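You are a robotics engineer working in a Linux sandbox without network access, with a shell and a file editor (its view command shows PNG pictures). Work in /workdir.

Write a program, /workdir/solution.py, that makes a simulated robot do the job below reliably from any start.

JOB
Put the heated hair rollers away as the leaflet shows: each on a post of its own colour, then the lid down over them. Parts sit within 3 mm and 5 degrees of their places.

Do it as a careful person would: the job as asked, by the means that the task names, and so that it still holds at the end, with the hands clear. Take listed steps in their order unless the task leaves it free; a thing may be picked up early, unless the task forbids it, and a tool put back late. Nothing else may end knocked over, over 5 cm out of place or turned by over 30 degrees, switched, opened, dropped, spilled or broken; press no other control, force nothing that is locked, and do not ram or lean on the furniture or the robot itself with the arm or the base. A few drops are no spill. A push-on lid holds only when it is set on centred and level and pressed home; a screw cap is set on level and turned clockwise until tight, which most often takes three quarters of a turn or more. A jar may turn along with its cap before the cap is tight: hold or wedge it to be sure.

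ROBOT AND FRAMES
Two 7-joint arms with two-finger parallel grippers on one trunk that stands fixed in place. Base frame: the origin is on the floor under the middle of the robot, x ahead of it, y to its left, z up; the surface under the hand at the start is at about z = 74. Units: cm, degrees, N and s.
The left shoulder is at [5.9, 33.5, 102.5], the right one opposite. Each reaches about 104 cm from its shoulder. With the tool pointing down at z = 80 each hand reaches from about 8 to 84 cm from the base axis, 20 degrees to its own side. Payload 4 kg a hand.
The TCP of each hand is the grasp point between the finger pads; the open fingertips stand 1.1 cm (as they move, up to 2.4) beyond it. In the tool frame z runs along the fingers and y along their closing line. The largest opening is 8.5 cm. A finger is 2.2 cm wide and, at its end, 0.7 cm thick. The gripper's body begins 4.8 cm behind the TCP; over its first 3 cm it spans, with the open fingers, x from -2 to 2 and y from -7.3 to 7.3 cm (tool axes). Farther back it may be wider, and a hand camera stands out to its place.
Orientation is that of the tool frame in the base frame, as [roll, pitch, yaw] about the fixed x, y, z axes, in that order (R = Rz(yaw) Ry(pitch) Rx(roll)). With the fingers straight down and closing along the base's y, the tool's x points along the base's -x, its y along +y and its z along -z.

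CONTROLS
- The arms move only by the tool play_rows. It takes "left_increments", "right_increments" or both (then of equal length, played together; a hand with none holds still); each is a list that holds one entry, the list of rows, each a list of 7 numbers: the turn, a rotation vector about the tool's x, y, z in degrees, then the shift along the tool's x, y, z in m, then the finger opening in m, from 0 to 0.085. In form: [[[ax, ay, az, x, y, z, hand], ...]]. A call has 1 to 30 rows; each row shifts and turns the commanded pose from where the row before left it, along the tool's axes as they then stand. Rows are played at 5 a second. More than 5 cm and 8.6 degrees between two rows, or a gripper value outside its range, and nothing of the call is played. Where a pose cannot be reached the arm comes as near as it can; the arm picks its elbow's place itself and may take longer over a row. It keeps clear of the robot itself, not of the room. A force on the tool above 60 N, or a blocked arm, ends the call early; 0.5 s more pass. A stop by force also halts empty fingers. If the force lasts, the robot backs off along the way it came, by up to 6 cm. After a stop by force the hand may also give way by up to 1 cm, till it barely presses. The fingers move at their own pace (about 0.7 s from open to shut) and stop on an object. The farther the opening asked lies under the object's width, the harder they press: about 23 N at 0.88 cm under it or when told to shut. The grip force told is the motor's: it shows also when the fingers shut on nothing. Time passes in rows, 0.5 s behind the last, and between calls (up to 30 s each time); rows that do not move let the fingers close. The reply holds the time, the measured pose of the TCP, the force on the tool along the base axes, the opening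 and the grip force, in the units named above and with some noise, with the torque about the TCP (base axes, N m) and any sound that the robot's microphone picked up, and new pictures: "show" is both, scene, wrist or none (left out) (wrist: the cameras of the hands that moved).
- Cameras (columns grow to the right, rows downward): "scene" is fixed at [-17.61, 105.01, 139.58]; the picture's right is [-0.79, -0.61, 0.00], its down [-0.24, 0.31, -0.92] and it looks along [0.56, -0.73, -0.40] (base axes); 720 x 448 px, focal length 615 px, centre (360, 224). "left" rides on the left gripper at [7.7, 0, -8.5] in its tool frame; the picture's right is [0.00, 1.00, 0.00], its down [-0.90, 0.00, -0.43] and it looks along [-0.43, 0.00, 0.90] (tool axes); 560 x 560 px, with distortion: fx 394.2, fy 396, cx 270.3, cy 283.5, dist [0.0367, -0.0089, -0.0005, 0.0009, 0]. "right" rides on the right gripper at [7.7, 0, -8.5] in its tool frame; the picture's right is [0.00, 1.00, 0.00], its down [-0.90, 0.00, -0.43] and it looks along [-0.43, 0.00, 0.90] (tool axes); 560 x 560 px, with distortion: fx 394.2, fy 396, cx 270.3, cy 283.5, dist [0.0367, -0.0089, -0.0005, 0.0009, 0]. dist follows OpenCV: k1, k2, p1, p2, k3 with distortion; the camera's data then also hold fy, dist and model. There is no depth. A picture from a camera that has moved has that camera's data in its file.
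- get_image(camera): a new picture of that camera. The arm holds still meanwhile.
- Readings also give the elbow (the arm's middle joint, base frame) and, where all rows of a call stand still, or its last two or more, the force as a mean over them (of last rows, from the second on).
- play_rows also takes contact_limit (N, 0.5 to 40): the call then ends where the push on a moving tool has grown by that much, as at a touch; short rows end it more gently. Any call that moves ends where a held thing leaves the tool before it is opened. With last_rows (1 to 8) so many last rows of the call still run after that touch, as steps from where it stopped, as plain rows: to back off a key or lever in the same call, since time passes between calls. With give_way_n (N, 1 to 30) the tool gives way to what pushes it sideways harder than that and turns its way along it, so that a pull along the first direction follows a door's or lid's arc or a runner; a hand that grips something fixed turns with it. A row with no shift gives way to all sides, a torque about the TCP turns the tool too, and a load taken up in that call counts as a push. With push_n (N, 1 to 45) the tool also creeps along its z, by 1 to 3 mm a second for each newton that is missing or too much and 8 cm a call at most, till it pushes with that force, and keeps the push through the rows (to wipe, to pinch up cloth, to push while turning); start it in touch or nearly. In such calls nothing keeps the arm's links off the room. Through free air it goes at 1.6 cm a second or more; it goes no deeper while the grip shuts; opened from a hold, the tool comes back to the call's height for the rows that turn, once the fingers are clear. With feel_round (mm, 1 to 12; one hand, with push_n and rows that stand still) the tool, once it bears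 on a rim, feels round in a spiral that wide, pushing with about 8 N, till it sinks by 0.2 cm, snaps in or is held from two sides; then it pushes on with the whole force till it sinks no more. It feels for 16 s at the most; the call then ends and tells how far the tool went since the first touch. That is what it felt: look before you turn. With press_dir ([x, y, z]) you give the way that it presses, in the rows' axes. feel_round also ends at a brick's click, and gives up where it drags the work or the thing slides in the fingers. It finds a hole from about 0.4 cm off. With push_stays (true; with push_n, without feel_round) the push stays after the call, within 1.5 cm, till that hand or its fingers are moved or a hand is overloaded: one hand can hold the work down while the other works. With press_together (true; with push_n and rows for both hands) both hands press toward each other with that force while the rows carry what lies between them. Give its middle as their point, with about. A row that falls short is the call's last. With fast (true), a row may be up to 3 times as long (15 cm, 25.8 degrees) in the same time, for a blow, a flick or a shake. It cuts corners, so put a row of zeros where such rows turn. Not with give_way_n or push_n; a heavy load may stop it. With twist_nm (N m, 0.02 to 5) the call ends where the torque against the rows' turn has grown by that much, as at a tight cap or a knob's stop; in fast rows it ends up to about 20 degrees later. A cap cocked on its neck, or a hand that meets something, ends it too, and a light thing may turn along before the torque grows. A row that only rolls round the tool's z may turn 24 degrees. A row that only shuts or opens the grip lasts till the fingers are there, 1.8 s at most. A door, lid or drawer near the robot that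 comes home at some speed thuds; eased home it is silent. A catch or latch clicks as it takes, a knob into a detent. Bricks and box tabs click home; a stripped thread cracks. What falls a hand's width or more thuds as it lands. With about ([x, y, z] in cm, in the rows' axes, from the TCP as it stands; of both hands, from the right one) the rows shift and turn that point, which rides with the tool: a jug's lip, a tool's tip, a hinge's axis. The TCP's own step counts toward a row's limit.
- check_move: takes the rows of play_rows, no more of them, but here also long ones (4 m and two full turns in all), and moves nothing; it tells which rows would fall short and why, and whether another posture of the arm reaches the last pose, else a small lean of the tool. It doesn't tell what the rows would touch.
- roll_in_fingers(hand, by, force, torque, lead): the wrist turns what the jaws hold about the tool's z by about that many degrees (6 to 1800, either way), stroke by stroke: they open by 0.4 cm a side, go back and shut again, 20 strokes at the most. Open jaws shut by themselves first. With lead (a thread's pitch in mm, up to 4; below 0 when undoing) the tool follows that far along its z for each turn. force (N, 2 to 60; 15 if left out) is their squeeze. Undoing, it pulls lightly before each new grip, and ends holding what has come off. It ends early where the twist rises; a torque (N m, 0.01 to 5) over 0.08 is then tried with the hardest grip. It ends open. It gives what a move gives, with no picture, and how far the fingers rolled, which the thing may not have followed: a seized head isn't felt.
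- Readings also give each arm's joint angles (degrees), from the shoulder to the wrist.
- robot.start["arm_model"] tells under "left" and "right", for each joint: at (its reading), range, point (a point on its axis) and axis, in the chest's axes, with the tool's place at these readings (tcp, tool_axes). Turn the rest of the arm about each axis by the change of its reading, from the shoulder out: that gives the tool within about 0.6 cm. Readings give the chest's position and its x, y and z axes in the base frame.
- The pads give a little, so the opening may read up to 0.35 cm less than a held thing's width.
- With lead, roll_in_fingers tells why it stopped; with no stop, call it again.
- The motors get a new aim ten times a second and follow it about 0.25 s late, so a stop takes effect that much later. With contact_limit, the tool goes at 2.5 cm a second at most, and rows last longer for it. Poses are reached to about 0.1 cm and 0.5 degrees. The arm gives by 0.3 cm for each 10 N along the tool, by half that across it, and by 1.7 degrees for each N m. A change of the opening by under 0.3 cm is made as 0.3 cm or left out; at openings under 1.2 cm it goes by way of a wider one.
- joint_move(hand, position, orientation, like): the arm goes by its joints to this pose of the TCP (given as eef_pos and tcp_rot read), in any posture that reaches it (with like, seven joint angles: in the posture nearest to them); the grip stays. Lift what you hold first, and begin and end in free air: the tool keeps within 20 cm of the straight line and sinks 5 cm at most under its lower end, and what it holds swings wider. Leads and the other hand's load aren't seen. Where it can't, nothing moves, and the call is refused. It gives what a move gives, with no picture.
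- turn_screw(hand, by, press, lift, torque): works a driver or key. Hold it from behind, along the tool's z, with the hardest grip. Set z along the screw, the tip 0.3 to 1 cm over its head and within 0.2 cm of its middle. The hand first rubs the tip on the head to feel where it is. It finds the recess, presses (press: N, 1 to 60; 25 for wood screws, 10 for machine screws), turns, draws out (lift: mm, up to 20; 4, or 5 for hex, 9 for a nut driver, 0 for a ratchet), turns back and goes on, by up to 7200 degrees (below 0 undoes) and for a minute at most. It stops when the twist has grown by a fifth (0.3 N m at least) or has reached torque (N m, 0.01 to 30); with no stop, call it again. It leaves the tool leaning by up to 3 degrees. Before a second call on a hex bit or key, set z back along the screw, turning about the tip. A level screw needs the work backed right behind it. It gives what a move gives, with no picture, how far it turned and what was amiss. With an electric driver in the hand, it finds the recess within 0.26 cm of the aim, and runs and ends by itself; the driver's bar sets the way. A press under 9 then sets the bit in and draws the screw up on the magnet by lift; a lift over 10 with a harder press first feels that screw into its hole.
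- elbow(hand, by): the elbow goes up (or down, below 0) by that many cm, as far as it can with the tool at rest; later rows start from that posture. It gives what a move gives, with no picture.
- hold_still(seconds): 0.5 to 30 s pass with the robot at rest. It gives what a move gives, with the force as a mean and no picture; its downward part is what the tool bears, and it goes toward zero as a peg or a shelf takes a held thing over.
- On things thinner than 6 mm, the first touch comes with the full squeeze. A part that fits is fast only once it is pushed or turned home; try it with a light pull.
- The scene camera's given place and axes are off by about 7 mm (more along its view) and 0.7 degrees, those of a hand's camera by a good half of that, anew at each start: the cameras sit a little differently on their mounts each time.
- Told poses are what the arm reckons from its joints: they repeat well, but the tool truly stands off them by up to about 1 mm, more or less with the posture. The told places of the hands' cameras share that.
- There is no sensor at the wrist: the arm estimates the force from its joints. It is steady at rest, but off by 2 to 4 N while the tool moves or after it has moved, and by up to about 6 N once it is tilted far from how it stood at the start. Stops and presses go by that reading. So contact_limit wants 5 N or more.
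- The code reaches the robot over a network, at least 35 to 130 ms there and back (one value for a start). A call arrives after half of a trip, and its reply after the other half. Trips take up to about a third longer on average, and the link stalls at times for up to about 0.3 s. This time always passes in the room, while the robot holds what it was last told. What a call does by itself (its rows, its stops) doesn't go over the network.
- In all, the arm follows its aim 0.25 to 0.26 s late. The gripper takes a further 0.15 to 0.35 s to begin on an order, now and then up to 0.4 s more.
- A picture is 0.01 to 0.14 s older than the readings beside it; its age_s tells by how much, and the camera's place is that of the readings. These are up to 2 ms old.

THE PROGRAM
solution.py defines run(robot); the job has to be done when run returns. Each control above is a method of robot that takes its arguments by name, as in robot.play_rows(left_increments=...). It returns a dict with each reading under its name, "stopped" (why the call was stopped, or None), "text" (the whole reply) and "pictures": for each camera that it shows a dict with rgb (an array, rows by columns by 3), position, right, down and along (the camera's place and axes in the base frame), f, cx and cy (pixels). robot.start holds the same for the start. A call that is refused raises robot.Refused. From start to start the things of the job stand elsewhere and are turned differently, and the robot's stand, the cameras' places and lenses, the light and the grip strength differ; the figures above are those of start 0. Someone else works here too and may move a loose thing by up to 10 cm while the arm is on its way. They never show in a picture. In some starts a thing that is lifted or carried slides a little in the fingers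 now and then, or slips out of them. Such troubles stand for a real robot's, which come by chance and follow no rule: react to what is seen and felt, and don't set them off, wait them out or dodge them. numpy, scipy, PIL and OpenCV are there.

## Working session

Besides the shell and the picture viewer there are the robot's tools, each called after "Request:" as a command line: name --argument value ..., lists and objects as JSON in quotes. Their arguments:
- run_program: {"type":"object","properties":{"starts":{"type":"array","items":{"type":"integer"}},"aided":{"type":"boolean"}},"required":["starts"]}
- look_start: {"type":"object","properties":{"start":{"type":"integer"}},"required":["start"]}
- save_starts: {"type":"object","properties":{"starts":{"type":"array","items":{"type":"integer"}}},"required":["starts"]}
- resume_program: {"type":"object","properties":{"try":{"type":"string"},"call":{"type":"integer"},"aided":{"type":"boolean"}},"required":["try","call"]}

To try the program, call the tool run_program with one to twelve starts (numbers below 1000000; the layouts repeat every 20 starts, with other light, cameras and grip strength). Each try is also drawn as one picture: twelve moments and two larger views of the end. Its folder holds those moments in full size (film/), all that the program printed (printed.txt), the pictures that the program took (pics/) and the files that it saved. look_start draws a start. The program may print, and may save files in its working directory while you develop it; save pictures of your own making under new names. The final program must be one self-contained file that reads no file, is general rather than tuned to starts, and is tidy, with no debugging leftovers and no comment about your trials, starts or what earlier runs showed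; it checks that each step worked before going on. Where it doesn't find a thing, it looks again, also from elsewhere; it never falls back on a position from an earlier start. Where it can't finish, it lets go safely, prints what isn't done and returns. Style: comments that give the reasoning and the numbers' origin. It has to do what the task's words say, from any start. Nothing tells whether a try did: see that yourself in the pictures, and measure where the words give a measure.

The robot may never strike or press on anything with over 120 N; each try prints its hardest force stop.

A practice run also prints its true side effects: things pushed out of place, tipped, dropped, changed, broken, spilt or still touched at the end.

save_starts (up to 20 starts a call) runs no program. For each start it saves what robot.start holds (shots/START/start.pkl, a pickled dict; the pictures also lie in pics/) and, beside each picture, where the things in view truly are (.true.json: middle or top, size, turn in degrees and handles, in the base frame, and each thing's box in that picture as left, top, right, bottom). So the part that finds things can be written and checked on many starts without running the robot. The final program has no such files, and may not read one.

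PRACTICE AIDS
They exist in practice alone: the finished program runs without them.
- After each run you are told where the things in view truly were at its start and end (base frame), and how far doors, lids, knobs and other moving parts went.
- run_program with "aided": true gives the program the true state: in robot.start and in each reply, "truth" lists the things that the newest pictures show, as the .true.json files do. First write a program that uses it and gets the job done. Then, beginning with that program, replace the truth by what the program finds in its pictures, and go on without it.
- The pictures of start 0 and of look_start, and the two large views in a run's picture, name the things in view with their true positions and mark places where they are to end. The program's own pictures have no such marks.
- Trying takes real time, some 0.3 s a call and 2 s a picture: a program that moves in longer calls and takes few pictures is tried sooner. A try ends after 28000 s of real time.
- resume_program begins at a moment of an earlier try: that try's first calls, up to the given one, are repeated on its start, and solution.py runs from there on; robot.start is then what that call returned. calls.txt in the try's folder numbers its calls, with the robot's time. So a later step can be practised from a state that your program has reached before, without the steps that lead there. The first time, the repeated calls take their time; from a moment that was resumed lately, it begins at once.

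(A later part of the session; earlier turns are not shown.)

```bash
cd /workdir; cat src/g_plan.py dev/fake.py dev/aided_job.py dev/t8.py; cat view/summ.txt | head -80
```

```text
# ---------------------------------------------------------------- choosing how to move a roller

Grip = namedtuple("Grip", "tool width cost")            # tool: its pose in the roller's frame
Plan = namedtuple("Plan", "cost roller hand grip aims")  # aims: the kinds of places to try, in order
SPINS = Pose(R=turns(Z, np.arange(0, 360, 15)))
WIDER_TO_TAKE, WIDER_TO_LEAVE = 1.2, 0.6                 # opening over the roller's width


def side_grip(roller, lean):
    """Across the roller near its closed end, the tool leaning by so much from the roller's axis.
    The fingers cover the top 2 cm, which leaves most of it free to sink between its neighbours."""
    R, radius = turns(Y, lean) @ DOWN, roller.kind.radius
    depth, past = np.interp(abs(lean), [30, 75, 90], [1.0, 2.1, 3.1]), 1.0
    if abs(roller.pose.z[2]) < 0.7:
        # The corner of a fingertip (1.1 cm from its middle) is to stay 0.3 cm over the table.
        past = min(past, (radius - 0.3 - 1.1 * abs(R[2, 2])) / abs(R[0, 2]))
    p = (LENGTH / 2 - depth) * Z + (past - finger_tip(2 * radius)) * R[:, 2]
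    return Grip(Pose(p, R), 2 * radius, (min(abs(lean), abs(abs(lean) - 90)) / 22) ** 2)


def end_grip(past):
    """By its two ends, for a lying roller that has no room beside it."""
    return Grip(Pose((finger_tip(LENGTH) - past) * X, np.array([-Y, Z, -X]).T), LENGTH, 6 - past)


def backed_off(tool):
    """10 cm away from a grip, up and back in the plane of the fingers; from there the camera sees the thing."""
    return tool + 5 * (unit(Z - tool.y[2] * tool.y) - tool.z)


def stances(world, spots, grip, opening, but):
    """All tool poses that hold a roller at the spots with this grip, turned about its axis, and their costs."""
    tools = join(spots[:, None] @ SPINS @ grip.tool)
    costs = np.full(len(tools), np.inf)
    from_above = tools.z[:, 2] < -0.1
    if from_above.any():
        costs[from_above] = world.crowding(tools[from_above], round(opening, 1), but)
    # Only level jaws come down on both sides of a roller at once.
    return tools, costs + 12 * np.abs(tools.y[:, 2])


def places(world, hands, kind, aim):
    """Poses for a roller: on the free posts of its colour, or standing or lying on a bare place
    from which the arm nearest to those posts can take it again."""
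    seats = join(*(post.seat(world.heater) for post in world.free_posts(kind) or world.posts))
    if aim == "post":
        return seats
    shoulder = min((hand.arm.shoulder for hand in hands), key=lambda s: norm(seats.p - s).min())
    spots = world.free_spots(shoulder)
    if aim == "stand":
        return Pose(spots[:14] + LENGTH / 2 * Z)
    return Pose(spots[:6] + kind.radius * Z, lying(heading(shoulder - spots[:6])))


def grips(roller, aim):
    if roller.upright():
        leans = (0, 15, -15, 30, -30, 42)
    else:
        leans = {"post": (45, -45), "stand": (55, 65, 75), "lay": (90, -90, 70, -70, 110, -110, 125, -125)}[aim]
    return [side_grip(roller, lean) for lean in leans] + [end_grip(past) for past in (0.6, 0.0) if aim == "lay"]


def best_plan(world, hands, rollers, aims):
    """The cheapest way to get one of the rollers to a place of the first kind in aims, or None."""
    best, spots, drops = None, places(world, hands, rollers[0].kind, aims[0]), {}
    for roller in rollers:
        for grip in grips(roller, aims[0]):
            if not len(spots) or best and best.cost <= grip.cost:
                continue
            picks = stances(world, join(roller.pose), grip, grip.width + WIDER_TO_TAKE, roller)
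            for hand in hands:
                pick = next(hand.choices(*picks), None)
                if pick is None or best and best.cost <= grip.cost + pick[0]:
                    continue
                key = grip.tool.p.tobytes() + grip.tool.R.tobytes()
                if key not in drops:
                    drops[key] = stances(world, spots, grip, grip.width + WIDER_TO_LEAVE, None)
                drop = next(hand.choices(*drops[key]), None)
                if drop and (best is None or grip.cost + pick[0] + drop[0] < best.cost):
                    best = Plan(grip.cost + pick[0] + drop[0], roller, hand, grip, aims)
    return best


def plan_move(world, hands, kind):
    """Straight onto a post where one grip reaches both ends. Else the roller is first stood up, or brought
    within the other arm's reach, or laid down pointing at the robot; at worst a neighbour makes way."""
    own = [roller for roller in world.loose if roller.kind is kind]
    standing, lain = [r for r in own if r.upright()], [r for r in own if not r.upright()]
    tries = [(standing, ("post", "stand")), (lain, ("post", "stand", "lay")), (standing, ("stand",)),
             (lain, ("stand", "lay")), (lain, ("lay",))]
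    for roller in sorted(world.loose, key=lambda r: min(norm(r.pose.p - o.pose.p) for o in own)):
        if roller not in own and min(norm(roller.pose.p - o.pose.p) for o in own) < 10:
            tries.append(([roller], ("stand",) if roller.upright() else ("lay",)))
    return next(filter(None, (best_plan(world, hands, rollers, aims) for rollers, aims in tries if rollers)), None)
"""kinematic stand-in for the robot, to exercise the planner"""
import sys,pickle,json,glob,time
for f in 'a_head b_geometry c_arm d_world f_hand g_plan'.split(): exec(compile(open(f'src/{f}.py').read(),f,'exec'))
np.set_printoptions(precision=1,suppress=True,linewidth=200)
class Fake:
    class Refused(Exception): pass
    def __init__(s,start):
        s.start=start;s.arm={h:Arm(start,h) for h in('left','right')};s.q={h:np.array([start[h+'_joint angles']],float) for h in s.arm}
        s.cmd={h:s.arm[h].forward(s.q[h])[2][0] for h in s.arm};s.op={h:8.5 for h in s.arm};s.t=0;s.jm=0;s.start=dict(start,**s.reply())
    def reply(s):
        r=dict(stopped=None,text='')
        for h in s.arm:
            r[h+'_eef_pos']=s.cmd[h].p.copy();r[h+'_tcp_rot']=Rotation.from_matrix(np.array(s.cmd[h].R)).as_euler('xyz',degrees=True);r[h+'_joint angles']=s.q[h][0];r[h+'_opening']=s.op[h];r[h+'_wrist_force']=[0,0,0]
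        return r
    def play_rows(s,left_increments=None,right_increments=None,**kw):
        h='left' if left_increments else 'right'
        for r in (left_increments or right_increments)[0]:
            r=np.array(r);assert norm(r[:3])<8.6 and norm(r[3:6])<.05,r
            s.cmd[h]=s.cmd[h]@nudge(np.r_[r[3:6]*100,r[:3]]);s.q[h]=s.arm[h].follow(s.q[h],s.cmd[h]);s.op[h]=r[6]*100;s.t+=.2
        s.t+=.6;return s.reply()
    def elbow(s,hand,by):
        a=s.arm[hand];s.q[hand]=a.follow(a.rough_postures(join(s.cmd[hand]),0,s.q[hand][0,5]),s.cmd[hand]);s.t+=2;return s.reply()
    def joint_move(s,hand,position,orientation,like):
        s.t+=np.abs(s.q[hand]-like).max()/20+1;s.jm+=1;s.q[hand]=np.array([like]);s.cmd[hand]=Pose(position,Rotation.from_euler('xyz',orientation,degrees=True).as_matrix());return s.reply()
def things(s):
    T={}
    for f in glob.glob(f'shots/{s}/pics/*.true.json'):
        for t in json.load(open(f))['things']: T[t['name'],tuple(t['centre'])]=t
    return list(T.values())
def fill(w,T):
    w.loose=[]
    for t in T:
        c=np.array(t['centre'])
        if t['name']=='roller board': w.board=Pose([c[0],c[1],74]);w.leaflet=(c[1]-23,c[1]+21)
    if w.board is None: w.board=Pose([64,15,74]);w.leaflet=(15-23,15+21)
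    for t in T:
        c=np.array(t['centre'])
        if t['name']=='roller heater': w.heater=Pose([c[0],c[1],t['foot_top_z'][0]],turns(Z,t['yaw']+90))@Pose([.12,0,0])
        elif 'lid' in t['name']: w.lid=Pose([c[0],c[1],t['foot_top_z'][0]],turns(Z,t['yaw']+90))
        elif t['name'].endswith('roller'):
            k=[k for k in KINDS if k.name in t['name']][0]
            if t['tilt']<45: R=np.eye(3)
            else:
                d=c-w.board.p;e=np.abs(d[:2])-BOARD[:2]/2;out=heading(d*(X if e[0]>e[1] else Y));R=lying(out+wrap(t['yaw']-out,90));c[2]=74+k.radius
            w.loose.append(Roller(k,Pose(c,R)))
DBG={}
def sim(s,verbose=True):
    r=Fake(pickle.load(open(f'shots/{s}/start.pkl','rb')));w=World();fill(w,things(s))
    H=[Hand(r,n,w) for n in('left','right')];H[0].other,H[1].other=H[1],H[0];t0=time.time();log=[]
    for h in H: h.read(r.elbow(h.name,10))
    for n in range(30):
        kind=next((k for k in KINDS if w.free_posts(k) and any(o.kind is k for o in w.loose)),None)
        if kind is None: break
        p=plan_move(w,H,kind)
        if p is None: log.append('NOPLAN '+kind.name+str([o.pose.p for o in w.loose if o.kind is kind]));w.loose=[o for o in w.loose if o.kind is not kind];continue
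        h=p.hand;DBG.update(locals());h.other.park();h.set_jaws(p.grip.width+WIDER_TO_TAKE)
        tools,c=stances(w,join(p.roller.pose),p.grip,h.opening,p.roller)
        for k,(c1,i) in enumerate(islice(h.choices(tools,c),6)):
            T=tools[i];down=line(backed_off(T),T);up=line(T,T.raised_to(CLEAR+7))
            if h.travel(backed_off(T),down,up): break
        else: log.append('NOROUTE pick');DBG.update(locals());break
        h.play(down);h.set_jaws(p.grip.width);w.loose.remove(p.roller);h.load=[Roller(p.roller.kind,p.grip.tool.inverse()).solid()]
        sp=places(w,H,p.roller.kind,p.aims[0]);tools,c=stances(w,sp,p.grip,p.grip.width+WIDER_TO_LEAVE,None)
        for k2,(c2,i) in enumerate(islice(h.choices(tools,c),6)):
            D=tools[i];down=line(h.lifted(D),D);up=line(D,backed_off(D))
            if h.travel(h.lifted(D),down,up): break
        else: log.append('NOROUTE place');break
        h.play(down);h.set_jaws(p.grip.width+WIDER_TO_LEAVE);h.load=[];h.play(up)
        j=i//len(SPINS)
        if p.aims[0]=='post': w.free_posts(kind)[j].filled=True
        else: w.loose.append(Roller(p.roller.kind,sp[j]))
        log.append(f"{p.roller.kind.name[:2]}{'' if p.roller.upright() else 'L'}>{p.aims[0]}:{h.name[0]}{angle(p.grip.tool.z,-Z):.0f}{'E' if p.grip.width>6 else ''}({c1:.0f},{c2:.0f}){'!'*(k+k2)}"+(str(sp[j].p[:2]) if p.aims[0]!='post' else ''))
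    print(s,f'cpu {time.time()-t0:.0f} t {r.t:.0f} jm {r.jm}',' '.join(log),flush=True)
if __name__=='__main__':
    for s in eval(sys.argv[1]):
        try: sim(s)
        except Mishap as e: print(s,e,DBG["log"])


import pickle, time
np.set_printoptions(precision=2,suppress=True,linewidth=200)
def fill(w,T):
    for t in T:
        c=np.array(t['centre'])
        if t['name']=='roller board': w.board=Pose([c[0],c[1],74]);w.leaflet=(c[1]-23,c[1]+21)
    if w.board is None: w.board=Pose([64,15,74]);w.leaflet=(15-23,15+21)
    old=w.loose;w.loose=[]
    for t in T:
        c=np.array(t['centre'])
        if t['name']=='roller heater': w.heater=Pose([c[0],c[1],t['foot_top_z'][0]],turns(Z,t['yaw']+90))@Pose([.12,0,0])
        elif 'lid' in t['name']: w.lid=Pose([c[0],c[1],t['foot_top_z'][0]],turns(Z,t['yaw']+90))
        elif t['name'].endswith('roller') and c[2]<79:
            k=[k for k in KINDS if k.name in t['name']][0]
            o=[o for o in old if o.kind is k and norm(o.pose.p-c)<1]
            if t['tilt']<45: R=np.eye(3)
            elif o and not o[0].upright(): R=o[0].pose.R
            else:
                d=c-w.board.p;e=np.abs(d[:2])-BOARD[:2]/2;out=heading(d*(X if e[0]>e[1] else Y));R=lying(out+wrap(t['yaw']-out,90))
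            if o: o[0].pose=Pose(c,R);w.loose.append(o[0])
            else: w.loose.append(Roller(k,Pose(c,R)))
    w.loose+=[o for o in old if o not in w.loose and not any(t['name'].endswith(o.kind.name+' roller') and norm(np.array(t['centre'])-o.pose.p)<11 for t in T)]
class Spy:
    def __init__(s,r): s.r=r;s.start=r.start;s.Refused=r.Refused;s.last=r.start
    def __getattr__(s,n):
        def f(**k):
            r=getattr(s.r,n)(**k)
            if n!='get_image':
                s.last=r;h=k.get('hand') or ('left' if 'left_increments' in k else 'right')
                extra=[l for l in r['text'].split('\n') if not l.startswith(('left_','right_','time','chest','truth')) and 'allow a turn' not in l]
                print(f"  {r['time']:6.1f} {n[:5]} {h[0]} n={len(k.get(h+'_increments',[[]])[0])} {k.get('contact_limit','')}",r[h+'_eef_pos'],r[h+'_tcp_rot'],'F',r[h+'_wrist_force'],'w',r[h+'_opening'],r[h+'_finger_force'],extra or '')
            return r
        return f
def run(robot):
    robot=Spy(robot);w=World();fill(w,robot.start['truth']);shots=[]
    H=[Hand(robot,n,w) for n in('left','right')];H[0].other,H[1].other=H[1],H[0]
    def look(h,tag,upd=True):
        r=robot.get_image(camera=h.name);P=r['pictures'][h.name]
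        shots.append(dict(tag=tag,cam=h.name,pic={k:(cv2.imencode('.png',v)[1] if k=='rgb' else v) for k,v in P.items()},truth=r['truth'],p=np.array(h.pose.p),R=np.array(h.pose.R),width=h.width,filled=[p.filled for p in w.posts]))
        if upd: fill(w,r['truth'])
        print('look',len(shots)-1,tag,'aim err',h.pose.p-h.aim.p,Rotation.from_matrix(h.pose.R@h.aim.R.T).as_rotvec(degrees=True))
        return r['truth']
    def near(T,p): 
        t=min(T,key=lambda t:norm(np.array(t['centre'])-p));return t['name'],t['centre'],t['tilt'],t['yaw']
    try:
        for h in H: h.read(robot.elbow(hand=h.name,by=10));print(h.q)
        for n in range(24):
            kind=next((k for k in KINDS if w.free_posts(k) and any(o.kind is k for o in w.loose)),None)
            if kind is None: break
            p=plan_move(w,H,kind)
            if p is None: print('NOPLAN');w.loose=[o for o in w.loose if o.kind is not kind];continue
            h=p.hand;print('==',p.roller.kind.name,p.roller.pose.p,p.roller.upright(),h.name,p.aims,angle(p.grip.tool.z,-Z))
            h.other.park();h.set_jaws(p.grip.width+WIDER_TO_TAKE)
            tools,c=stances(w,join(p.roller.pose),p.grip,h.opening,p.roller)
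            for k,(c1,i) in enumerate(islice(h.choices(tools,c),6)):
                T=tools[i];down=line(backed_off(T),T);up=line(T,T.raised_to(CLEAR+7))
                if h.travel(backed_off(T),down,up): break
            else: print('NOROUTE pick');break
            b=p.roller.pose;look(h,'hover')
            if p.roller not in w.loose or norm(p.roller.pose.p-b.p)>.3: print('MOVED');continue
            h.play(line(h.aim,T+.5*(backed_off(T).p-T.p)));look(h,'near')
            if p.roller not in w.loose or norm(p.roller.pose.p-b.p)>.3: print('MOVED near');continue
            h.play(line(h.aim,T),contact_limit=8);h.set_jaws(0);TR=look(h,'gripped',False);print(near(TR,b.p),b.p)
            w.loose.remove(p.roller);h.load=[Roller(p.roller.kind,p.grip.tool.inverse()).solid()]
            sp=places(w,H,p.roller.kind,p.aims[0]);tools,c=stances(w,sp,p.grip,p.grip.width+WIDER_TO_LEAVE,None)
            try:
                for k2,(c2,i) in enumerate(islice(h.choices(tools,c),6)):
                    D=tools[i];down=line(h.lifted(D),D);up=line(D,backed_off(D))
                    if h.travel(h.lifted(D),down,up): break
                else: print('NOROUTE place');break
            except Mishap as e:
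                print(e);h.load=[];h.set_jaws(8.5);look(h,'lost');continue
            TR=look(h,'over',False);ex=(h.pose@p.grip.tool.inverse()).p;t=near(TR,ex);print(t,ex)
            j=i//len(SPINS);off=ex-t[1];D=D+off*(np.abs(off)>.15)
            if p.aims[0]!='post': h.play(line(h.aim,D+1.5*Z));look(h,'low',False)
            else: h.play(line(h.aim,D+(POST+.6)*Z));look(h,'low',False)
            ok=h.play(line(h.aim,D+-.1*Z,step=1),contact_limit=8);print('left to go',h.pose.p-D.p)
            h.set_jaws(p.grip.width+WIDER_TO_LEAVE);h.load=[];h.play(line(h.aim,backed_off(D)))
            if p.aims[0]=='post': w.free_posts(kind)[j].filled=True
            else: w.loose.append(Roller(p.roller.kind,sp[j]))
            TR=look(h,'after');print('RESULT',near(TR,sp[j].p),sp[j].p)
        h=H[0];h.other.park();h.set_jaws(4.0)
        G=Pose((LID[2]+.3+2.4)*Z,turns(Z,90)@DOWN);two=Pose(R=turns(Z,[0,180]))
        for k in range(2):
            tools=w.lid@two@G
            for _,i in h.choices(tools,np.zeros(2)):
                T=tools[i]
                if h.travel(T+12*Z,line(T+12*Z,T)): break
            look(h,'lid hover')
        h.play(line(h.aim,T+4*Z));look(h,'lid near');h.play(line(h.aim,T),contact_limit=8);h.set_jaws(0);TR=look(h,'lid gripped');print(near(TR,w.lid.p+5*Z))
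        h.load=lid_solids(G.inverse());w.lid=None;tools=w.heater@Pose(LEDGE*Z)@two@G
        for _,i in h.choices(tools,np.zeros(2)):
            D=tools[i]
            if h.travel(h.lifted(D),line(h.lifted(D),D)): break
        TR=look(h,'lid over',False);print([t for t in TR if 'lid' in t['name']],(h.pose@G.inverse()).p)
        h.play(line(h.aim,D+2*Z));look(h,'lid low',False)
        h.play(line(h.aim,D+-1.0*Z,step=.3),contact_limit=8);print('left to go',h.pose.p-D.p);TR=look(h,'lid down',False);print([t for t in TR if 'lid' in t['name']])
        h.play(line(h.aim,h.aim+-1.0*Z,step=.15),contact_limit=20);print('left to go',h.pose.p-D.p);TR=look(h,'lid pressed',False);print([t for t in TR if 'lid' in t['name']])
        h.set_jaws(4);h.load=[];h.play(line(h.aim,D+12*Z));TR=look(h,'lid after');print([t for t in TR if 'lid' in t['name'] or 'heater' in t['name']])
    finally:
        pickle.dump(shots,open('shots.pkl','wb'))
exec(open('dev/fake.py').read().split("if __name__")[0])
LOG=[]
ot,os_,osw=Hand.trace,Hand.safe,Hand.sweep
def trace(self,q,*paths):
    r=ot(self,q,*paths)
    if r is None:
        path=join(*paths);st=self.arm.stretch(path).max();qq=q;why=f'stretch {st:.3f}'
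        if st<=.99:
            for i in range(len(path)):
                n=self.arm.follow(qq,path[i])
                if self.arm.freedom(n)[0]<min(10,self.arm.freedom(q)[0]-1) or np.abs(n-qq).max()>20: why=f'row {i}/{len(path)} {n[0].round()} step {np.abs(n-qq).max():.0f}';break
                qq=n
        LOG.append('trace '+why)
    return r
def safe(self,q,hand_too=True):
    r=os_(self,q,hand_too)
    if not r:
        S=self.world.furniture()+self.other.body(self.other.q)+self.trunk+self.world.things()
        g=self.arm_gaps(q,S);bad=np.argwhere(g<np.minimum(2,g[0]-.2));pts=self.arm.forward(q)[2](self.outline())
        if len(bad):
            tr=self.trunk;self.trunk=[];k=np.argmin([self.arm_gaps(q[[bad[0][0]]],[s])[0,bad[0][1]] for s in S]);self.trunk=tr
            LOG.append(f'arm step,ball {bad[0]} of {len(q)} solid {k} min {g.min():.1f} q {q[bad[0][0]].round()} end {q[-1].round()}')
        else: LOG.append(f'hand {np.array([s.distance(pts).min() for s in S[:11]])}')
    return r
def sweep(self,*c):
    n=len(LOG);r=osw(self,*c)
    if r is None and n==len(LOG):
        q=np.vstack([np.linspace(a,b,24) for a,b in zip(c,c[1:])]);l=self.arm.forward(q)[2](self.outline())[...,2].min(1);LOG.append(f'sweep low {l[0]:.1f} {l.min():.1f} {c[-1].round()}')
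    return r
Hand.trace,Hand.safe,Hand.sweep=trace,safe,sweep
of=Hand.travel
def fw(self,goal,*then,**k):
    if not LOG or LOG[-1]=='ok': LOG.clear()
    LOG.append(f'--- {self.name} from {self.aim.p} {self.q[0]} to {goal.p} z {goal.z} x {goal.x} board {self.world.board.p[1]}');r=of(self,goal,*then,**k);LOG.append('ok' if r else 'FAIL');return r
Hand.travel=fw
if __name__=='__main__':
  for s in eval(sys.argv[1]):
    try: sim(s)
    except Mishap as e: print(s,e)
    print('\n'.join(LOG[:int(sys.argv[2])]));LOG.clear()
== start 0 L [50.59, 19.87, 105.37] R [46.02, -28.91, 102.65] chest [-0.01, 0.01, 102.48] scene [-17.61 105.01 139.58] 394.2
  clear roller lid       [60.0, 38.6, 80.3]     size [23.8, 16.8, 10.6] yaw    155 tilt   0  [75.0, 85.6] slr 
  large purple roller    [42.9, -9.4, 77.1]     size [3.8, 3.8, 6.2]    yaw    111 tilt   0  [74.0, 80.2] slr 
  large purple roller    [57.9, -24.1, 78.1]    size [3.8, 3.8, 6.2]    yaw   -102 tilt   0  [75.0, 81.2] slr 
  large purple roller    [71.0, 12.8, 78.1]     size [3.8, 3.8, 6.2]    yaw    -64 tilt   0  [75.0, 81.2] slr 
  large purple roller    [78.0, -13.7, 78.1]    size [3.8, 3.8, 6.2]    yaw   -166 tilt   0  [75.0, 81.2] slr 
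  medium pink roller     [43.8, -23.3, 75.5]    size [3.0, 3.0, 6.2]    yaw      3 tilt  89  [73.9, 77.0] slr 
  medium pink roller     [57.4, -14.3, 78.1]    size [3.0, 3.0, 6.2]    yaw    -90 tilt   0  [75.0, 81.2] slr 
  medium pink roller     [58.2, -5.4, 78.1]     size [3.0, 3.0, 6.2]    yaw     -7 tilt   0  [75.0, 81.2] slr 
  medium pink roller     [79.4, -24.0, 78.1]    size [3.0, 3.0, 6.2]    yaw     -4 tilt   0  [75.0, 81.2] slr 
  roller board           [64.0, 10.0, 74.5]     size [70.0, 33.0, 1.0]  yaw    -90 tilt   0  [74.0, 75.0] slr 
  roller heater          [58.5, 10.0, 79.4]     size [24.4, 17.4, 8.8]  yaw    -90 tilt   0  [75.0, 83.8] slr 
  small teal roller      [46.3, 4.9, 77.1]      size [2.3, 2.3, 6.2]    yaw     14 tilt   0  [74.0, 80.2] slr 
  small teal roller      [51.4, -9.7, 78.1]     size [2.3, 2.3, 6.2]    yaw    139 tilt   0  [75.0, 81.2] slr 
  small teal roller      [64.6, -20.2, 78.1]    size [2.3, 2.3, 6.2]    yaw   -179 tilt   0  [75.0, 81.2] slr 
  small teal roller      [66.2, -12.8, 78.1]    size [2.3, 2.3, 6.2]    yaw   -107 tilt   0  [75.0, 81.2] slr 
  small teal roller      [71.4, -28.1, 75.1]    size [2.3, 2.3, 6.2]    yaw   -178 tilt  90  [73.9, 76.4] slr 
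== start 1 L [52.37, 34.6, 102.02] R [51.77, -16.45, 102.16] chest [0.01, -0.01, 102.48] scene [ 35.86   5.27 186.37] 394.2
  clear roller lid       [62.5, 49.3, 80.3]     size [23.8, 16.8, 10.6] yaw    133 tilt   0  [75.0, 85.6] slr 
  large purple roller    [43.7, 9.1, 77.1]      size [3.8, 3.8, 6.2]    yaw      8 tilt   0  [74.0, 80.2] slr 
  large purple roller    [47.1, -25.0, 75.9]    size [3.8, 3.8, 6.2]    yaw    172 tilt  90  [73.2, 78.5] slr 
  large purple roller    [64.1, -24.9, 75.9]    size [3.8, 3.8, 6.2]    yaw    177 tilt  90  [73.6, 78.1] slr 
  large purple roller    [78.7, 13.9, 78.1]     size [3.8, 3.8, 6.2]    yaw    173 tilt   0  [75.0, 81.2] slr 
  medium pink roller     [48.0, 18.2, 78.1]     size [3.0, 3.0, 6.2]    yaw     36 tilt   0  [75.0, 81.2] slr 
  medium pink roller     [50.9, -10.9, 78.1]    size [3.0, 3.0, 6.2]    yaw     68 tilt   0  [75.0, 81.2] slr 
  medium pink roller     [67.9, -11.5, 78.1]    size [3.0, 3.0, 6.2]    yaw   -123 tilt   0  [75.0, 81.2] slr 
  medium pink roller     [79.2, -12.2, 78.1]    size [3.0, 3.0, 6.2]    yaw   -102 tilt   0  [75.0, 81.2] slr 
  roller board           [64.0, 15.0, 74.5]     size [70.0, 33.0, 1.0]  yaw    -90 tilt   0  [74.0, 75.0] slr 
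  roller heater          [61.8, 20.8, 79.4]     size [24.4, 17.4, 8.8]  yaw    -85 tilt   0  [75.0, 83.8] slr 
  small teal roller      [50.2, 1.4, 78.1]      size [2.3, 2.3, 6.2]    yaw   -134 tilt   0  [75.0, 81.2] slr 
  small teal roller      [50.9, -4.2, 78.1]     size [2.3, 2.3, 6.2]    yaw    151 tilt   0  [75.0, 81.2] slr 
  small teal roller      [58.8, 3.1, 78.1]      size [2.3, 2.3, 6.2]    yaw    107 tilt   0  [75.0, 81.2] slr 
  small teal roller      [76.8, 19.6, 78.1]     size [2.3, 2.3, 6.2]    yaw   -158 tilt   0  [75.0, 81.2] slr 
  small teal roller      [78.0, -18.5, 78.1]    size [2.3, 2.3, 6.2]    yaw    -94 tilt   0  [75.0, 81.2] slr 
== start 2 L [51.75, 16.59, 101.59] R [47.67, -26.14, 105.6] chest [0.0, 0.0, 102.49] scene [ 25.91   3.58 178.89] 394.2
  clear roller lid       [65.0, 33.9, 80.3]     size [23.8, 16.8, 10.6] yaw   -107 tilt   0  [75.0, 85.6] slr 
  large purple roller    [42.4, 4.3, 75.9]      size [3.8, 3.8, 6.2]    yaw     78 tilt  89  [73.4, 78.3] slr 
  large purple roller    [57.4, -28.5, 78.1]    size [3.8, 3.8, 6.2]    yaw     22 tilt   0  [75.0, 81.2] slr 
  large purple roller    [68.9, -32.0, 77.1]    size [3.8, 3.8, 6.2]    yaw    114 tilt   0  [74.0, 80.2] slr 
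  large purple roller    [77.1, 11.9, 78.1]     size [3.8, 3.8, 6.2]    yaw     80 tilt   0  [75.0, 81.2] slr 
  medium pink roller     [44.1, -14.6, 77.1]    size [3.0, 3.0, 6.2]    yaw    150 tilt   0  [74.0, 80.2] slr 
  medium pink roller     [53.2, -13.8, 78.1]    size [3.0, 3.0, 6.2]    yaw     31 tilt   0  [75.0, 81.2] slr 
  medium pink roller     [60.0, -10.7, 78.1]    size [3.0, 3.0, 6.2]    yaw    -61 tilt   0  [75.0, 81.2] slr 
  medium pink roller     [75.7, -22.3, 78.1]    size [3.0, 3.0, 6.2]    yaw     99 tilt   0  [75.0, 81.2] slr 
  roller board           [64.0, 5.0, 74.5]      size [70.0, 33.0, 1.0]  yaw    -90 tilt   0  [74.0, 75.0] slr 
  roller heater          [58.5, 5.0, 79.4]      size [24.4, 17.4, 8.8]  yaw    -90 tilt   0  [75.0, 83.8] slr 
  small teal roller      [49.2, -20.6, 78.1]    size [2.3, 2.3, 6.2]    yaw     57 tilt   0  [75.0, 81.2] slr 
  small teal roller      [49.8, -33.2, 75.1]    size [2.3, 2.3, 6.2]    yaw   -174 tilt  90  [73.5, 76.7] slr 
  small teal roller      [62.5, -17.0, 78.1]    size [2.3, 2.3, 6.2]    yaw    117 tilt   0  [75.0, 81.2] slr 
  small teal roller      [76.6, -14.1, 78.1]    size [2.3, 2.3, 6.2]    yaw     50 tilt   0  [75.0, 81.2] slr 
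  small teal roller      [83.8, -21.7, 75.1]    size [2.3, 2.3, 6.2]    yaw     -4 tilt  89  [73.9, 76.3] slr 
== start 3 L [42.61, 17.27, 111.02] R [48.91, -23.68, 103.5] chest [0.01, -0.0, 102.46] scene [ 43.31  16.48 184.28] 394.2
  clear roller lid       [69.9, 42.2, 80.3]     size [23.8, 16.8, 10.6] yaw    -87 tilt   0  [75.0, 85.6] slr 
  large purple roller    [61.5, 0.9, 78.1]      size [3.8, 3.8, 6.2]    yaw     -5 tilt   0  [75.0, 81.2] slr 
  large purple roller    [62.2, -29.8, 75.9]    size [3.8, 3.8, 6.2]    yaw     83 tilt  89  [73.9, 77.8] slr 
  large purple roller    [75.1, 0.4, 78.1]      size [3.8, 3.8, 6.2]    yaw     16 tilt   0  [75.0, 81.2] slr 
  large purple roller    [81.7, -24.7, 78.1]    size [3.8, 3.8, 6.2]    yaw   -107 tilt   0  [75.0, 81.2] slr 
  medium pink roller     [54.6, -23.7, 78.1]    size [3.0, 3.0, 6.2]    yaw    -57 tilt   0  [75.0, 81.2] slr 
  medium pink roller     [60.6, -17.9, 78.1]    size [3.0, 3.0, 6.2]    yaw   -170 tilt   0  [75.0, 81.2] slr 
  medium pink roller     [64.4, -6.3, 78.1]     size [3.0, 3.0, 6.2]    yaw    -93 tilt   0  [75.0, 81.2] slr 
  medium pink roller     [88.6, -14.1, 75.5]    size [3.0, 3.0, 6.2]    yaw     90 tilt  89  [73.5, 77.4] slr 
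  roller heater          [63.5, 17.5, 79.4]     size [24.4, 17.4, 8.8]  yaw   -172 tilt   0  [75.0, 83.8] slr 
  small teal roller      [49.7, -7.1, 77.1]     size [2.3, 2.3, 6.2]    yaw   -117 tilt   0  [74.0, 80.2] slr 
  small teal roller      [50.9, -11.1, 77.1]    size [2.3, 2.3, 6.2]    yaw     97 tilt   0  [74.0, 80.2] slr 
  small teal roller      [65.9, -20.5, 78.1]    size [2.3, 2.3, 6.2]    yaw    133 tilt   0  [75.0, 81.2] slr 
  small teal roller      [70.6, -23.3, 78.1]    size [2.3, 2.3, 6.2]    yaw   -149 tilt   0  [75.0, 81.2] slr 
  small teal roller      [74.0, -12.2, 78.1]    size [2.3, 2.3, 6.2]    yaw    -87 tilt   0  [75.0, 81.2] slr 
== start 4 L [41.91, 18.95, 111.31] R [50.02, -21.34, 101.11] chest [-0.01, 0.0, 102.46] scene [3.5200e+01 7.0000e-02 1.8675e+02] 394.2
  clear roller lid       [58.3, 39.9, 80.3]     size [23.8, 16.8, 10.6] yaw     88 tilt   0  [75.0, 85.6] slr 
  large purple roller    [45.0, 6.1, 77.1]      size [3.8, 3.8, 6.2]    yaw     66 tilt   0  [74.0, 80.2] slr 
  large purple roller    [48.2, -18.6, 78.1]    size [3.8, 3.8, 6.2]    yaw    169 tilt   0  [75.0, 81.2] slr 
  large purple roller    [64.9, -15.9, 78.1]    size [3.8, 3.8, 6.2]    yaw    162 tilt   0  [75.0, 81.2] slr 
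  large purple roller    [73.5, -2.8, 78.1]     size [3.8, 3.8, 6.2]    yaw   -179 tilt   0  [75.0, 81.2] slr 
  medium pink roller     [44.0, -7.2, 77.1]     size [3.0, 3.0, 6.2]    yaw     46 tilt   0  [74.0, 80.2] slr 
  medium pink roller     [50.2, -24.4, 78.1]    size [3.0, 3.0, 6.2]    yaw     35 tilt   0  [75.0, 81.2] slr 
  medium pink roller     [70.8, -23.3, 78.1]    size [3.0, 3.0, 6.2]    yaw     66 tilt   0  [75.0, 81.2] slr 
  medium pink roller     [76.3, -24.2, 78.1]    size [3.0, 3.0, 6.2]    yaw    164 tilt   0  [75.0, 81.2] slr 
  roller board           [64.0, 10.0, 74.5]     size [70.0, 33.0, 1.0]  yaw    -90 tilt   0  [74.0, 75.0] slr 
  roller heater          [58.5, 10.0, 79.4]     size [24.4, 17.4, 8.8]  yaw    -90 tilt   0  [75.0, 83.8] slr 
  small teal roller      [42.1, -2.1, 77.1]     size [2.3, 2.3, 6.2]    yaw     64 tilt   0  [74.0, 80.2] slr 
```

View /workdir/start0/pics/000_scene.png

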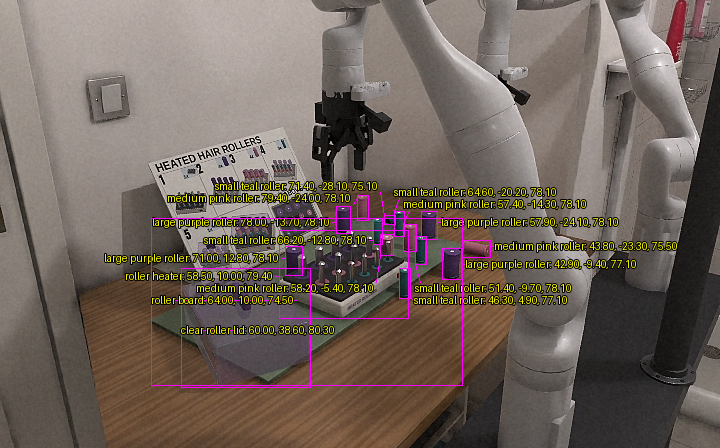

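View /workdir/start0/pics/000_right.png

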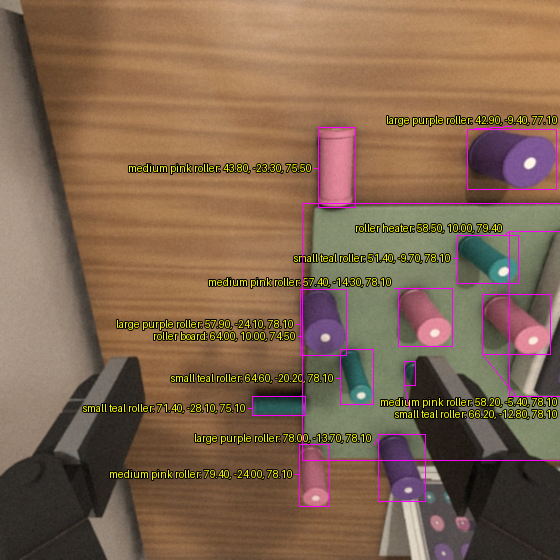

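View /workdir/start0/pics/000_left.png

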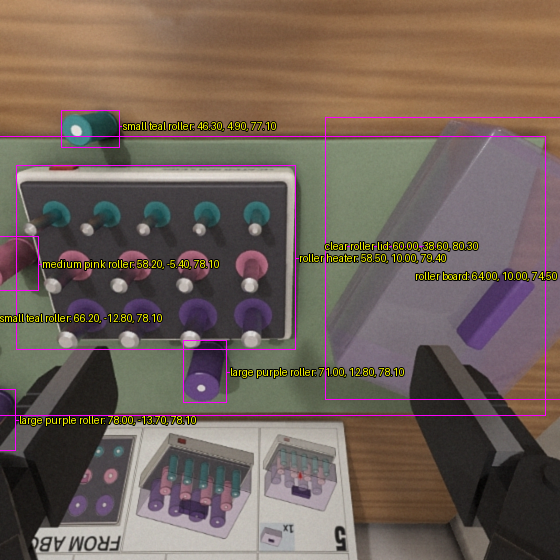

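```bash
cd /workdir; cat dev/v1.py dev/grid.py dev/sh.py; sed -n 1,200p dev/base.py; ls view runs/005_start0 runs/005_start0/film; cat start0/pics/000_right.json
```

```text
import sys,pickle,numpy as np,cv2
from scipy.spatial.transform import Rotation
from scipy.optimize import least_squares
np.set_printoptions(precision=3,suppress=True,linewidth=200)
exec(open('src/b_geometry.py').read())
def chroma(rgb):
    l=np.log(cv2.GaussianBlur(rgb.astype(np.float32),(0,0),0.8)+4);return l[...,[0,2]]-l[...,[1]]
def neutral(rgb):
    c=chroma(rgb);m=(c[...,0]<0.12)&(c[...,0]>-.25)&(c.sum(2)<-.15)&(c[...,1]<-.12)&(rgb.max(2)>60)
    return np.median(c[m],0)+[.135,.19]
def proj(P,pts,fs=0):
    x,y=pts[...,0]/pts[...,2],pts[...,1]/pts[...,2]
    k1,k2,p1,p2,k3=P['dist'];r2=x*x+y*y;f=1+k1*r2+k2*r2*r2+k3*r2**3
    x,y=x*f+2*p1*x*y+p2*(r2+2*x*x),y*f+p1*(r2+2*y*y)+2*p2*x*y
    return np.stack([P['cx']+P['f']*(1+fs)*x,P['cy']+P['fy']*(1+fs)*y],-1)
def samp(im,uv):
    return cv2.remap(im,uv[...,0].astype(np.float32),uv[...,1].astype(np.float32),cv2.INTER_LINEAR)
S=pickle.load(open('runs/004_start15/shots.pkl','rb'))[:22]
M,_=pickle.load(open('view/ba.pkl','rb'))
ims=[cv2.GaussianBlur(s[2]['rgb'].astype(np.float32),(0,0),.7) for s in S]
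cams=[Pose(s[2]['position'],np.array([s[2][k] for k in('right','down','along')]).T) for s in S]
# params: mounts 12, f, heater x y yaw, geometry
names='deck xp xk xt sp sk st rp rk rt tipz tp tk tt cx cy'.split()
g0=np.array([79.0,5.1,-.4,-5.3,5.5,5.5,4.4,1.9,1.5,1.15,83.55,.83,.6,.42,0,0])
def posts(g):
    return np.array([[g[1+k],(i-(n-1)/2)*g[4+k]] for k,n in enumerate([4,4,5]) for i in range(n)])
kind=np.repeat([0,1,2],[4,4,5]);C=circle(36)
def model(x):
    g=x[16:];p=posts(g)
    ring=np.c_[p,np.full(13,g[0])][:,None]+g[7:10][kind][:,None,None]*C
    tip=np.c_[p,np.full(13,g[10])][:,None]+g[11:14][kind][:,None,None]*C
    return np.vstack([ring.reshape(-1,3),tip.reshape(-1,3)])
def tocam(x,k):
    m=x[:6] if S[k][1]=='left' else x[6:12]
    return (cams[k]@nudge(m)).inverse()@level(x[13],x[14],0,x[15])
x=np.r_[M['left'][:6],M['right'][:6],0,58.5,0,0,g0];T=np.tile(np.cross(Z,C),(26,1));O=np.tile(C,(26,1))
for reach in [7,4,2.5,2]:
    obs=[];pts=model(x)
    for k in range(22):
        A=tocam(x,k);P=S[k][2];uv=proj(P,A(pts),x[12])+x[30:32];t=unit(proj(P,A(pts+.01*T),x[12])+x[30:32]-uv);n=np.c_[t[:,1],-t[:,0]]
        eye=A.inverse().p;pp=posts(x[16:]);d=eye-pts;f=np.clip((83.8-pts[:,2])/d[:,2],0,1)
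        s=np.clip(np.einsum('npk,nk->np',pp[None]-pts[:,None,:2],d[:,:2])/(d[:,:2]**2).sum(1)[:,None],0,f[:,None])
        hid=(np.linalg.norm(pts[:,None,:2]+s[...,None]*d[:,None,:2]-pp,axis=2)<x[27:30][kind]+.2).any(1);hid[468:]=np.linalg.norm(d[468:,:2],axis=1)>d[468:,2]*.7
        off=np.arange(-reach-1,reach+1.01,.25);pr=samp(ims[k],uv[:,None]+off[None,:,None]*n[:,None]);gr=np.linalg.norm(pr[:,8:]-pr[:,:-8],axis=2);j=gr.argmax(1);o=off[4:-4]
        w=np.clip(gr-.7*gr.max(1,keepdims=True),0,None)*(np.abs(o-o[j][:,None])<2);e=(w*o).sum(1)/np.maximum(w.sum(1),1e-6)
        ok=~hid&(gr.max(1)>12)&(uv.min(1)>10)&(uv.max(1)<550)&~((uv[:,1]>325)&((uv[:,0]<170)|(uv[:,0]>385)))&(uv[:,1]<500)&(j>0)&(j<len(o)-1)
        obs.append((ok,n[ok],(uv+e[:,None]*n)[ok]))
    def res(x,split=False):
        pts=model(x);o=[((proj(S[k][2],tocam(x,k)(pts[ok]),x[12])+x[30:32]-e)*n).sum(1) for k,(ok,n,e) in enumerate(obs)]
        return o if split else np.concatenate(o)
    s=least_squares(lambda x:np.r_[res(x),(x[13]-58.5)*100,(x[16]-79.1)*0],x,loss="cauchy",f_scale=.5,x_scale="jac");x=s.x
    print(len(s.fun),np.median(np.abs(s.fun)),x[:6],x[6:12],x[12:16])
print(dict(zip(names,x[16:].round(3).tolist())))
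# per-view heater offset
for k,(ok,n,e) in enumerate(obs):
    def r(d):
        y=x.copy();y[13:16]+=d[:3];y[16]+=d[3];y[26]+=d[3];return ((proj(S[k][2],tocam(y,k)(model(y)[ok]),y[12])+x[30:32]-e)*n).sum(1)
    s=least_squares(r,np.zeros(4),loss='cauchy',f_scale=.5);print(k,s.x,np.median(np.abs(s.fun)).round(2),end=' ;')
pickle.dump(x,open('view/x.pkl','wb'))
import sys,cv2,numpy as np
out=sys.argv[1]; cols=int(sys.argv[2]); sc=float(sys.argv[3]); fs=sys.argv[4:]
ims=[cv2.imread(f) for f in fs]
H=max(i.shape[0] for i in ims);W=max(i.shape[1] for i in ims)
t=[]
for f,i in zip(fs,ims):
    c=np.zeros((H,W,3),np.uint8);c[:i.shape[0],:i.shape[1]]=i
    c=cv2.resize(c,None,fx=sc,fy=sc,interpolation=cv2.INTER_CUBIC if sc>1 else cv2.INTER_AREA)
    cv2.putText(c,f.split('/')[-1][:-4],(5,18),0,0.55,(0,255,255),1);t.append(c)
while len(t)%cols:t.append(t[0]*0)
cv2.imwrite(out,np.vstack([np.hstack(t[i:i+cols]) for i in range(0,len(t),cols)]),[cv2.IMWRITE_JPEG_QUALITY,93])
import sys,pickle,cv2,numpy as np
S=pickle.load(open(sys.argv[1],'rb'));idx=eval(sys.argv[2]);cols=int(sys.argv[3]);sc=float(sys.argv[4])
t=[]
for i in idx:
    c=cv2.resize(S[i][2]['rgb'][:,:,::-1].copy(),None,fx=sc,fy=sc,interpolation=cv2.INTER_CUBIC if sc>1 else cv2.INTER_AREA)
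    cv2.putText(c,f'{i} {S[i][0]} {S[i][1]}',(5,18),0,.55,(0,255,255));t.append(c)
while len(t)%cols:t.append(t[0]*0)
cv2.imwrite('view/a.jpg',np.vstack([np.hstack(t[i:i+cols]) for i in range(0,len(t),cols)]),[cv2.IMWRITE_JPEG_QUALITY,93])
print([(i,s[0],s[1][0]) for i,s in enumerate(S)])
import numpy as np, pickle, cv2
from scipy.spatial.transform import Rotation as Rot
np.set_printoptions(precision=2,suppress=True,linewidth=200)
DOWN=np.diag([-1.,1.,-1.])
def Rz(d): return Rot.from_euler('z',d,degrees=True).as_matrix()
def Ry(d): return Rot.from_euler('y',d,degrees=True).as_matrix()
def tool(yaw=0,tilt=0):
    return Rz(yaw)@Ry(-tilt)@DOWN
def fk(m,q,chest):
    R=np.eye(3);t=np.zeros(3);pts=[];axs=[]
    for i in range(7):
        p=R@np.array(m['point'][i])+t;a=R@np.array(m['axis'][i]);a/=np.linalg.norm(a)
        pts.append(p+chest);axs.append(a)
        Ri=Rot.from_rotvec(a*np.radians(q[i]-m['at'][i])).as_matrix()
        R=Ri@R;t=Ri@(t-p)+p
    return np.array(pts),np.array(axs),R@np.array(m['tcp'])+t+chest,R@np.array(m['tool_axes']).T
def swivel(pts):
    S,E,W=pts[1],pts[3],pts[5];n=(W-S)/np.linalg.norm(W-S)
    up=np.array([0,0,1.])-n[2]*n;up/=np.linalg.norm(up);l=np.cross(up,n)
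    return np.degrees(np.arctan2((E-S)@l,(E-S)@up))
def turns(axis, deg):
    """Rotation matrices about one unit axis, for an array of angles in degrees."""
    a = np.radians(np.asarray(deg, float))[..., None, None]
    k = np.cross(np.eye(3), axis)
    return np.eye(3) + np.sin(a) * k + (1 - np.cos(a)) * (k @ k)
def unit(v):
    return v / np.linalg.norm(v, axis=-1, keepdims=True)
X,Y,Z=np.eye(3)
class Arm:
    def __init__(self, start, hand):
        model = start["arm_model"][hand]
        self.points = np.array(model["point"]) + start["chest position"]
        self.axes = unit(np.array(model["axis"]))
        self.tcp = np.array(model["tcp"]) + start["chest position"]
        self.tool = np.array(model["tool_axes"]).T
        self.low, self.high = np.array(model["range"]).T
        joints, axes, tcp, tool = self.forward(-np.array([model["at"]]))
        self.points, self.axes, self.tcp, self.tool = joints[0], axes[0], tcp[0], tool[0]
        self.shoulder = np.append(self.points[0, :2], self.points[1, 2])
        self.upper, self.fore, self.hand = np.diff([*self.points[[1, 3, 5], 2], self.tcp[2]])
        self.signs = np.round(self.axes[:, 1] + self.axes[:, 2])
    def forward(self, q):
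        R, t = np.broadcast_to(np.eye(3), (len(q), 3, 3)), np.zeros((len(q), 3))
        joints, axes = [], []
        for point, axis, angle in zip(self.points, self.axes, q.T):
            joints.append(R @ point + t)
            axes.append(R @ axis)
            R = R @ turns(axis, angle)
            t = joints[-1] - R @ point
        return np.stack(joints, 1), np.stack(axes, 1), R @ self.tcp + t, R @ self.tool
    def postures(self, p, R, swivels):
        span = p - self.hand * R[:, 2] - self.shoulder
        d = np.linalg.norm(span)
        if not self.upper - self.fore < d < self.upper + self.fore:
            return np.zeros((0, 7))
        n = span / d
        along = (d * d + self.upper ** 2 - self.fore ** 2) / (2 * d)
        upper = along * n + np.sqrt(self.upper ** 2 - along ** 2) * (turns(n, -np.asarray(swivels)) @ unit(Z - n[2] * n))
        q1 = np.degrees(np.arctan2(upper[:, 1], upper[:, 0]))
        q2 = np.degrees(np.arccos(upper[:, 2] / self.upper))
        A = turns(Z, q1) @ turns(Y, q2)
        fore = np.einsum("nji,nj->ni", A, span - upper)
        q3 = np.degrees(np.arctan2(fore[:, 1], fore[:, 0]))
        q4 = np.degrees(np.arccos(fore[:, 2] / self.fore))
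        W = (A @ turns(Z, q3) @ turns(Y, q4)).transpose(0, 2, 1) @ R @ self.tool.T
        q5 = np.degrees(np.arctan2(W[:, 1, 2], W[:, 0, 2]))
        q6 = np.degrees(np.arccos(np.clip(W[:, 2, 2], -1, 1)))
        q7 = np.degrees(np.arctan2(W[:, 2, 1], -W[:, 2, 0]))
        q = np.vstack([np.stack([q1, q2, q3, q4, q5, q6, q7], 1), np.stack([q1, q2, q3, q4, q5 + 180, -q6, q7 + 180], 1)])
        return (q * self.signs + 180) % 360 - 180
    def follow(self, q, p, R, steps=2):
        for _ in range(steps):
            joints, axes, tcp, tool = self.forward(q)
            J = np.concatenate([np.cross(axes, tcp[:, None] - joints) / 30, axes], 2)
            e = np.hstack([(p - tcp) / 30, Rot.from_matrix(R @ tool.transpose(0, 2, 1)).as_rotvec()])
            q = q + np.degrees(J @ np.linalg.solve(J.transpose(0, 2, 1) @ J + 1e-4 * np.eye(6), e[..., None]))[..., 0]
        return q
class B:
    def __init__(s,robot):
        s.r=robot; s.last=robot.start; s.open={'left':0.085,'right':0.085}; s.shots=[]; s.log=[]
        s.cmd={h:s.pose(h) for h in s.open}; s.ch=np.array(robot.start['chest position']); s.arm={h:Arm(robot.start,h) for h in s.open}
    def pose(s,h):
        return np.array(s.last[h+'_eef_pos'],float), Rot.from_euler('xyz',s.last[h+'_tcp_rot'],degrees=True).as_matrix()
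    def rows(s,h,p1,R1,step=4.0,ang=8.0,op=None):
        p0,R0=s.cmd[h]; p1=np.array(p1,float)
        rv=Rot.from_matrix(R0.T@R1).as_rotvec()
        n=int(max(1,np.ceil(np.linalg.norm(p1-p0)/step),np.ceil(np.degrees(np.linalg.norm(rv))/ang)))
        out=[]
        if op is not None: s.open[h]=op
        for i in range(n):
            Ri=R0@Rot.from_rotvec(rv*i/n).as_matrix()
            out.append(list(np.degrees(rv/n))+list(Ri.T@(p1-p0)/n/100)+[s.open[h]])
        return [[float(x) for x in r] for r in out]
    def show(s,h,tag):
        q,Q=s.pose(h);p,R=s.cmd[h];J=s.last[h+'_joint angles']
        print(tag,h,np.round(p,1),'err',q-p,np.degrees(Rot.from_matrix(Q@R.T).as_rotvec()),'t',s.last['time'],'F',s.last[h+'_wrist_force'],'op',s.last[h+'_opening'],'sw %.1f'%swivel(fk(s.r.start['arm_model'][h],J,s.ch)[0]),J,s.last['stopped'] or '')
        extra=[l for l in s.last['text'].split('\n') if not l.startswith(('left_','right_','time','chest','truth')) and 'allow a turn' not in l]
        if extra: print('    TEXT',extra)
        s.log.append((tag,h,p,R,J))
    def go(s,h,p,R,step=4.0,ang=8.0,op=None,**kw):
        rows=s.rows(h,p,R,step,ang,op); s.cmd[h]=(np.array(p,float),R)
        for i in range(0,len(rows),30):
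            s.last=s.r.play_rows(**{h+'_increments':[rows[i:i+30]]},**kw)
            if s.last['stopped'] or 'out of reach' in s.last['text']: break
        s.show(h,'go')
        if s.last['stopped'] or 'out of reach' in s.last['text']: s.cmd[h]=s.pose(h)
        return s.last
    def still(s,h,t=0.5):
        s.last=s.r.hold_still(seconds=t); s.show(h,'still')
    def pic(s,c,tag=''):
        r=s.r.get_image(camera=c)
        s.shots.append((tag,c,r['pictures'][c],{k:v for k,v in s.last.items() if k not in('pictures','text','truth')},dict(s.cmd)))
        return r
    def save(s):
        pickle.dump(s.shots,open('shots.pkl','wb'));pickle.dump(s.log,open('log.pkl','wb'))
    def jm(s,h,p,R,sw,op=None):
        a=s.arm[h];p=np.array(p,float);q0=np.array(s.last[h+'_joint angles'])
        sws=np.arange(-50,51,5.);q=a.postures(p,R,sws);q=a.follow(q,p,R);sws=np.r_[sws,sws]
        ok=np.all((q>a.low+12)&(q<a.high-12),1)
        if not ok.any(): print('no posture',p);return None
        c=np.abs(sws-sw)+0.1*np.abs(q-q0).sum(1)+1e5*~ok;qq=q[c.argmin()]
        path=a.forward(np.linspace(q0,qq,20))[2]
        t0=s.last['time']
        try: s.last=s.r.joint_move(hand=h,position=[float(x) for x in p],orientation=[float(x) for x in Rot.from_matrix(R).as_euler('xyz',degrees=True)],like=[float(x) for x in qq])
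        except s.r.Refused as e: print('refused',e,q0,qq);return None
        s.cmd[h]=(p,R);s.show(h,'jm');print('      dq',np.array(s.last[h+'_joint angles'])-qq,'maxtravel %.0f dt %.1f sink %.1f'%(np.abs(qq-q0).max(),s.last['time']-t0,min(path[0,2],path[-1,2])-path[:,2].min()))
        return s.last
runs/005_start0:
calls.txt
film
film.png
pics
printed.txt
shots.pkl
solution.py

runs/005_start0/film:
00_0s.png
01_14s.png
02_27s.png
03_37s.png
04_50s.png
05_66s.png
06_71s.png
07_83s.png
08_95s.png
09_109s.png
10_126s.png
11_136s.png

view:
a.jpg
a.png
ba.pkl
f0.txt
f1.txt
m0.jpg
m12.jpg
m16.jpg
m4.jpg
m8.jpg
summ.txt
x.pkl
{"position": [38.38, -29.01, 111.16], "right": [-0.001, 1.0, 0.0014], "down": [0.9022, 0.0003, 0.4315], "along": [0.4315, 0.0016, -0.9022], "f": 394.2, "cx": 270.3, "cy": 283.5, "fy": 396.0, "dist": [0.0367, -0.0089, -0.0005, 0.0009, 0], "model": "radial", "age_s": 0.025}
```

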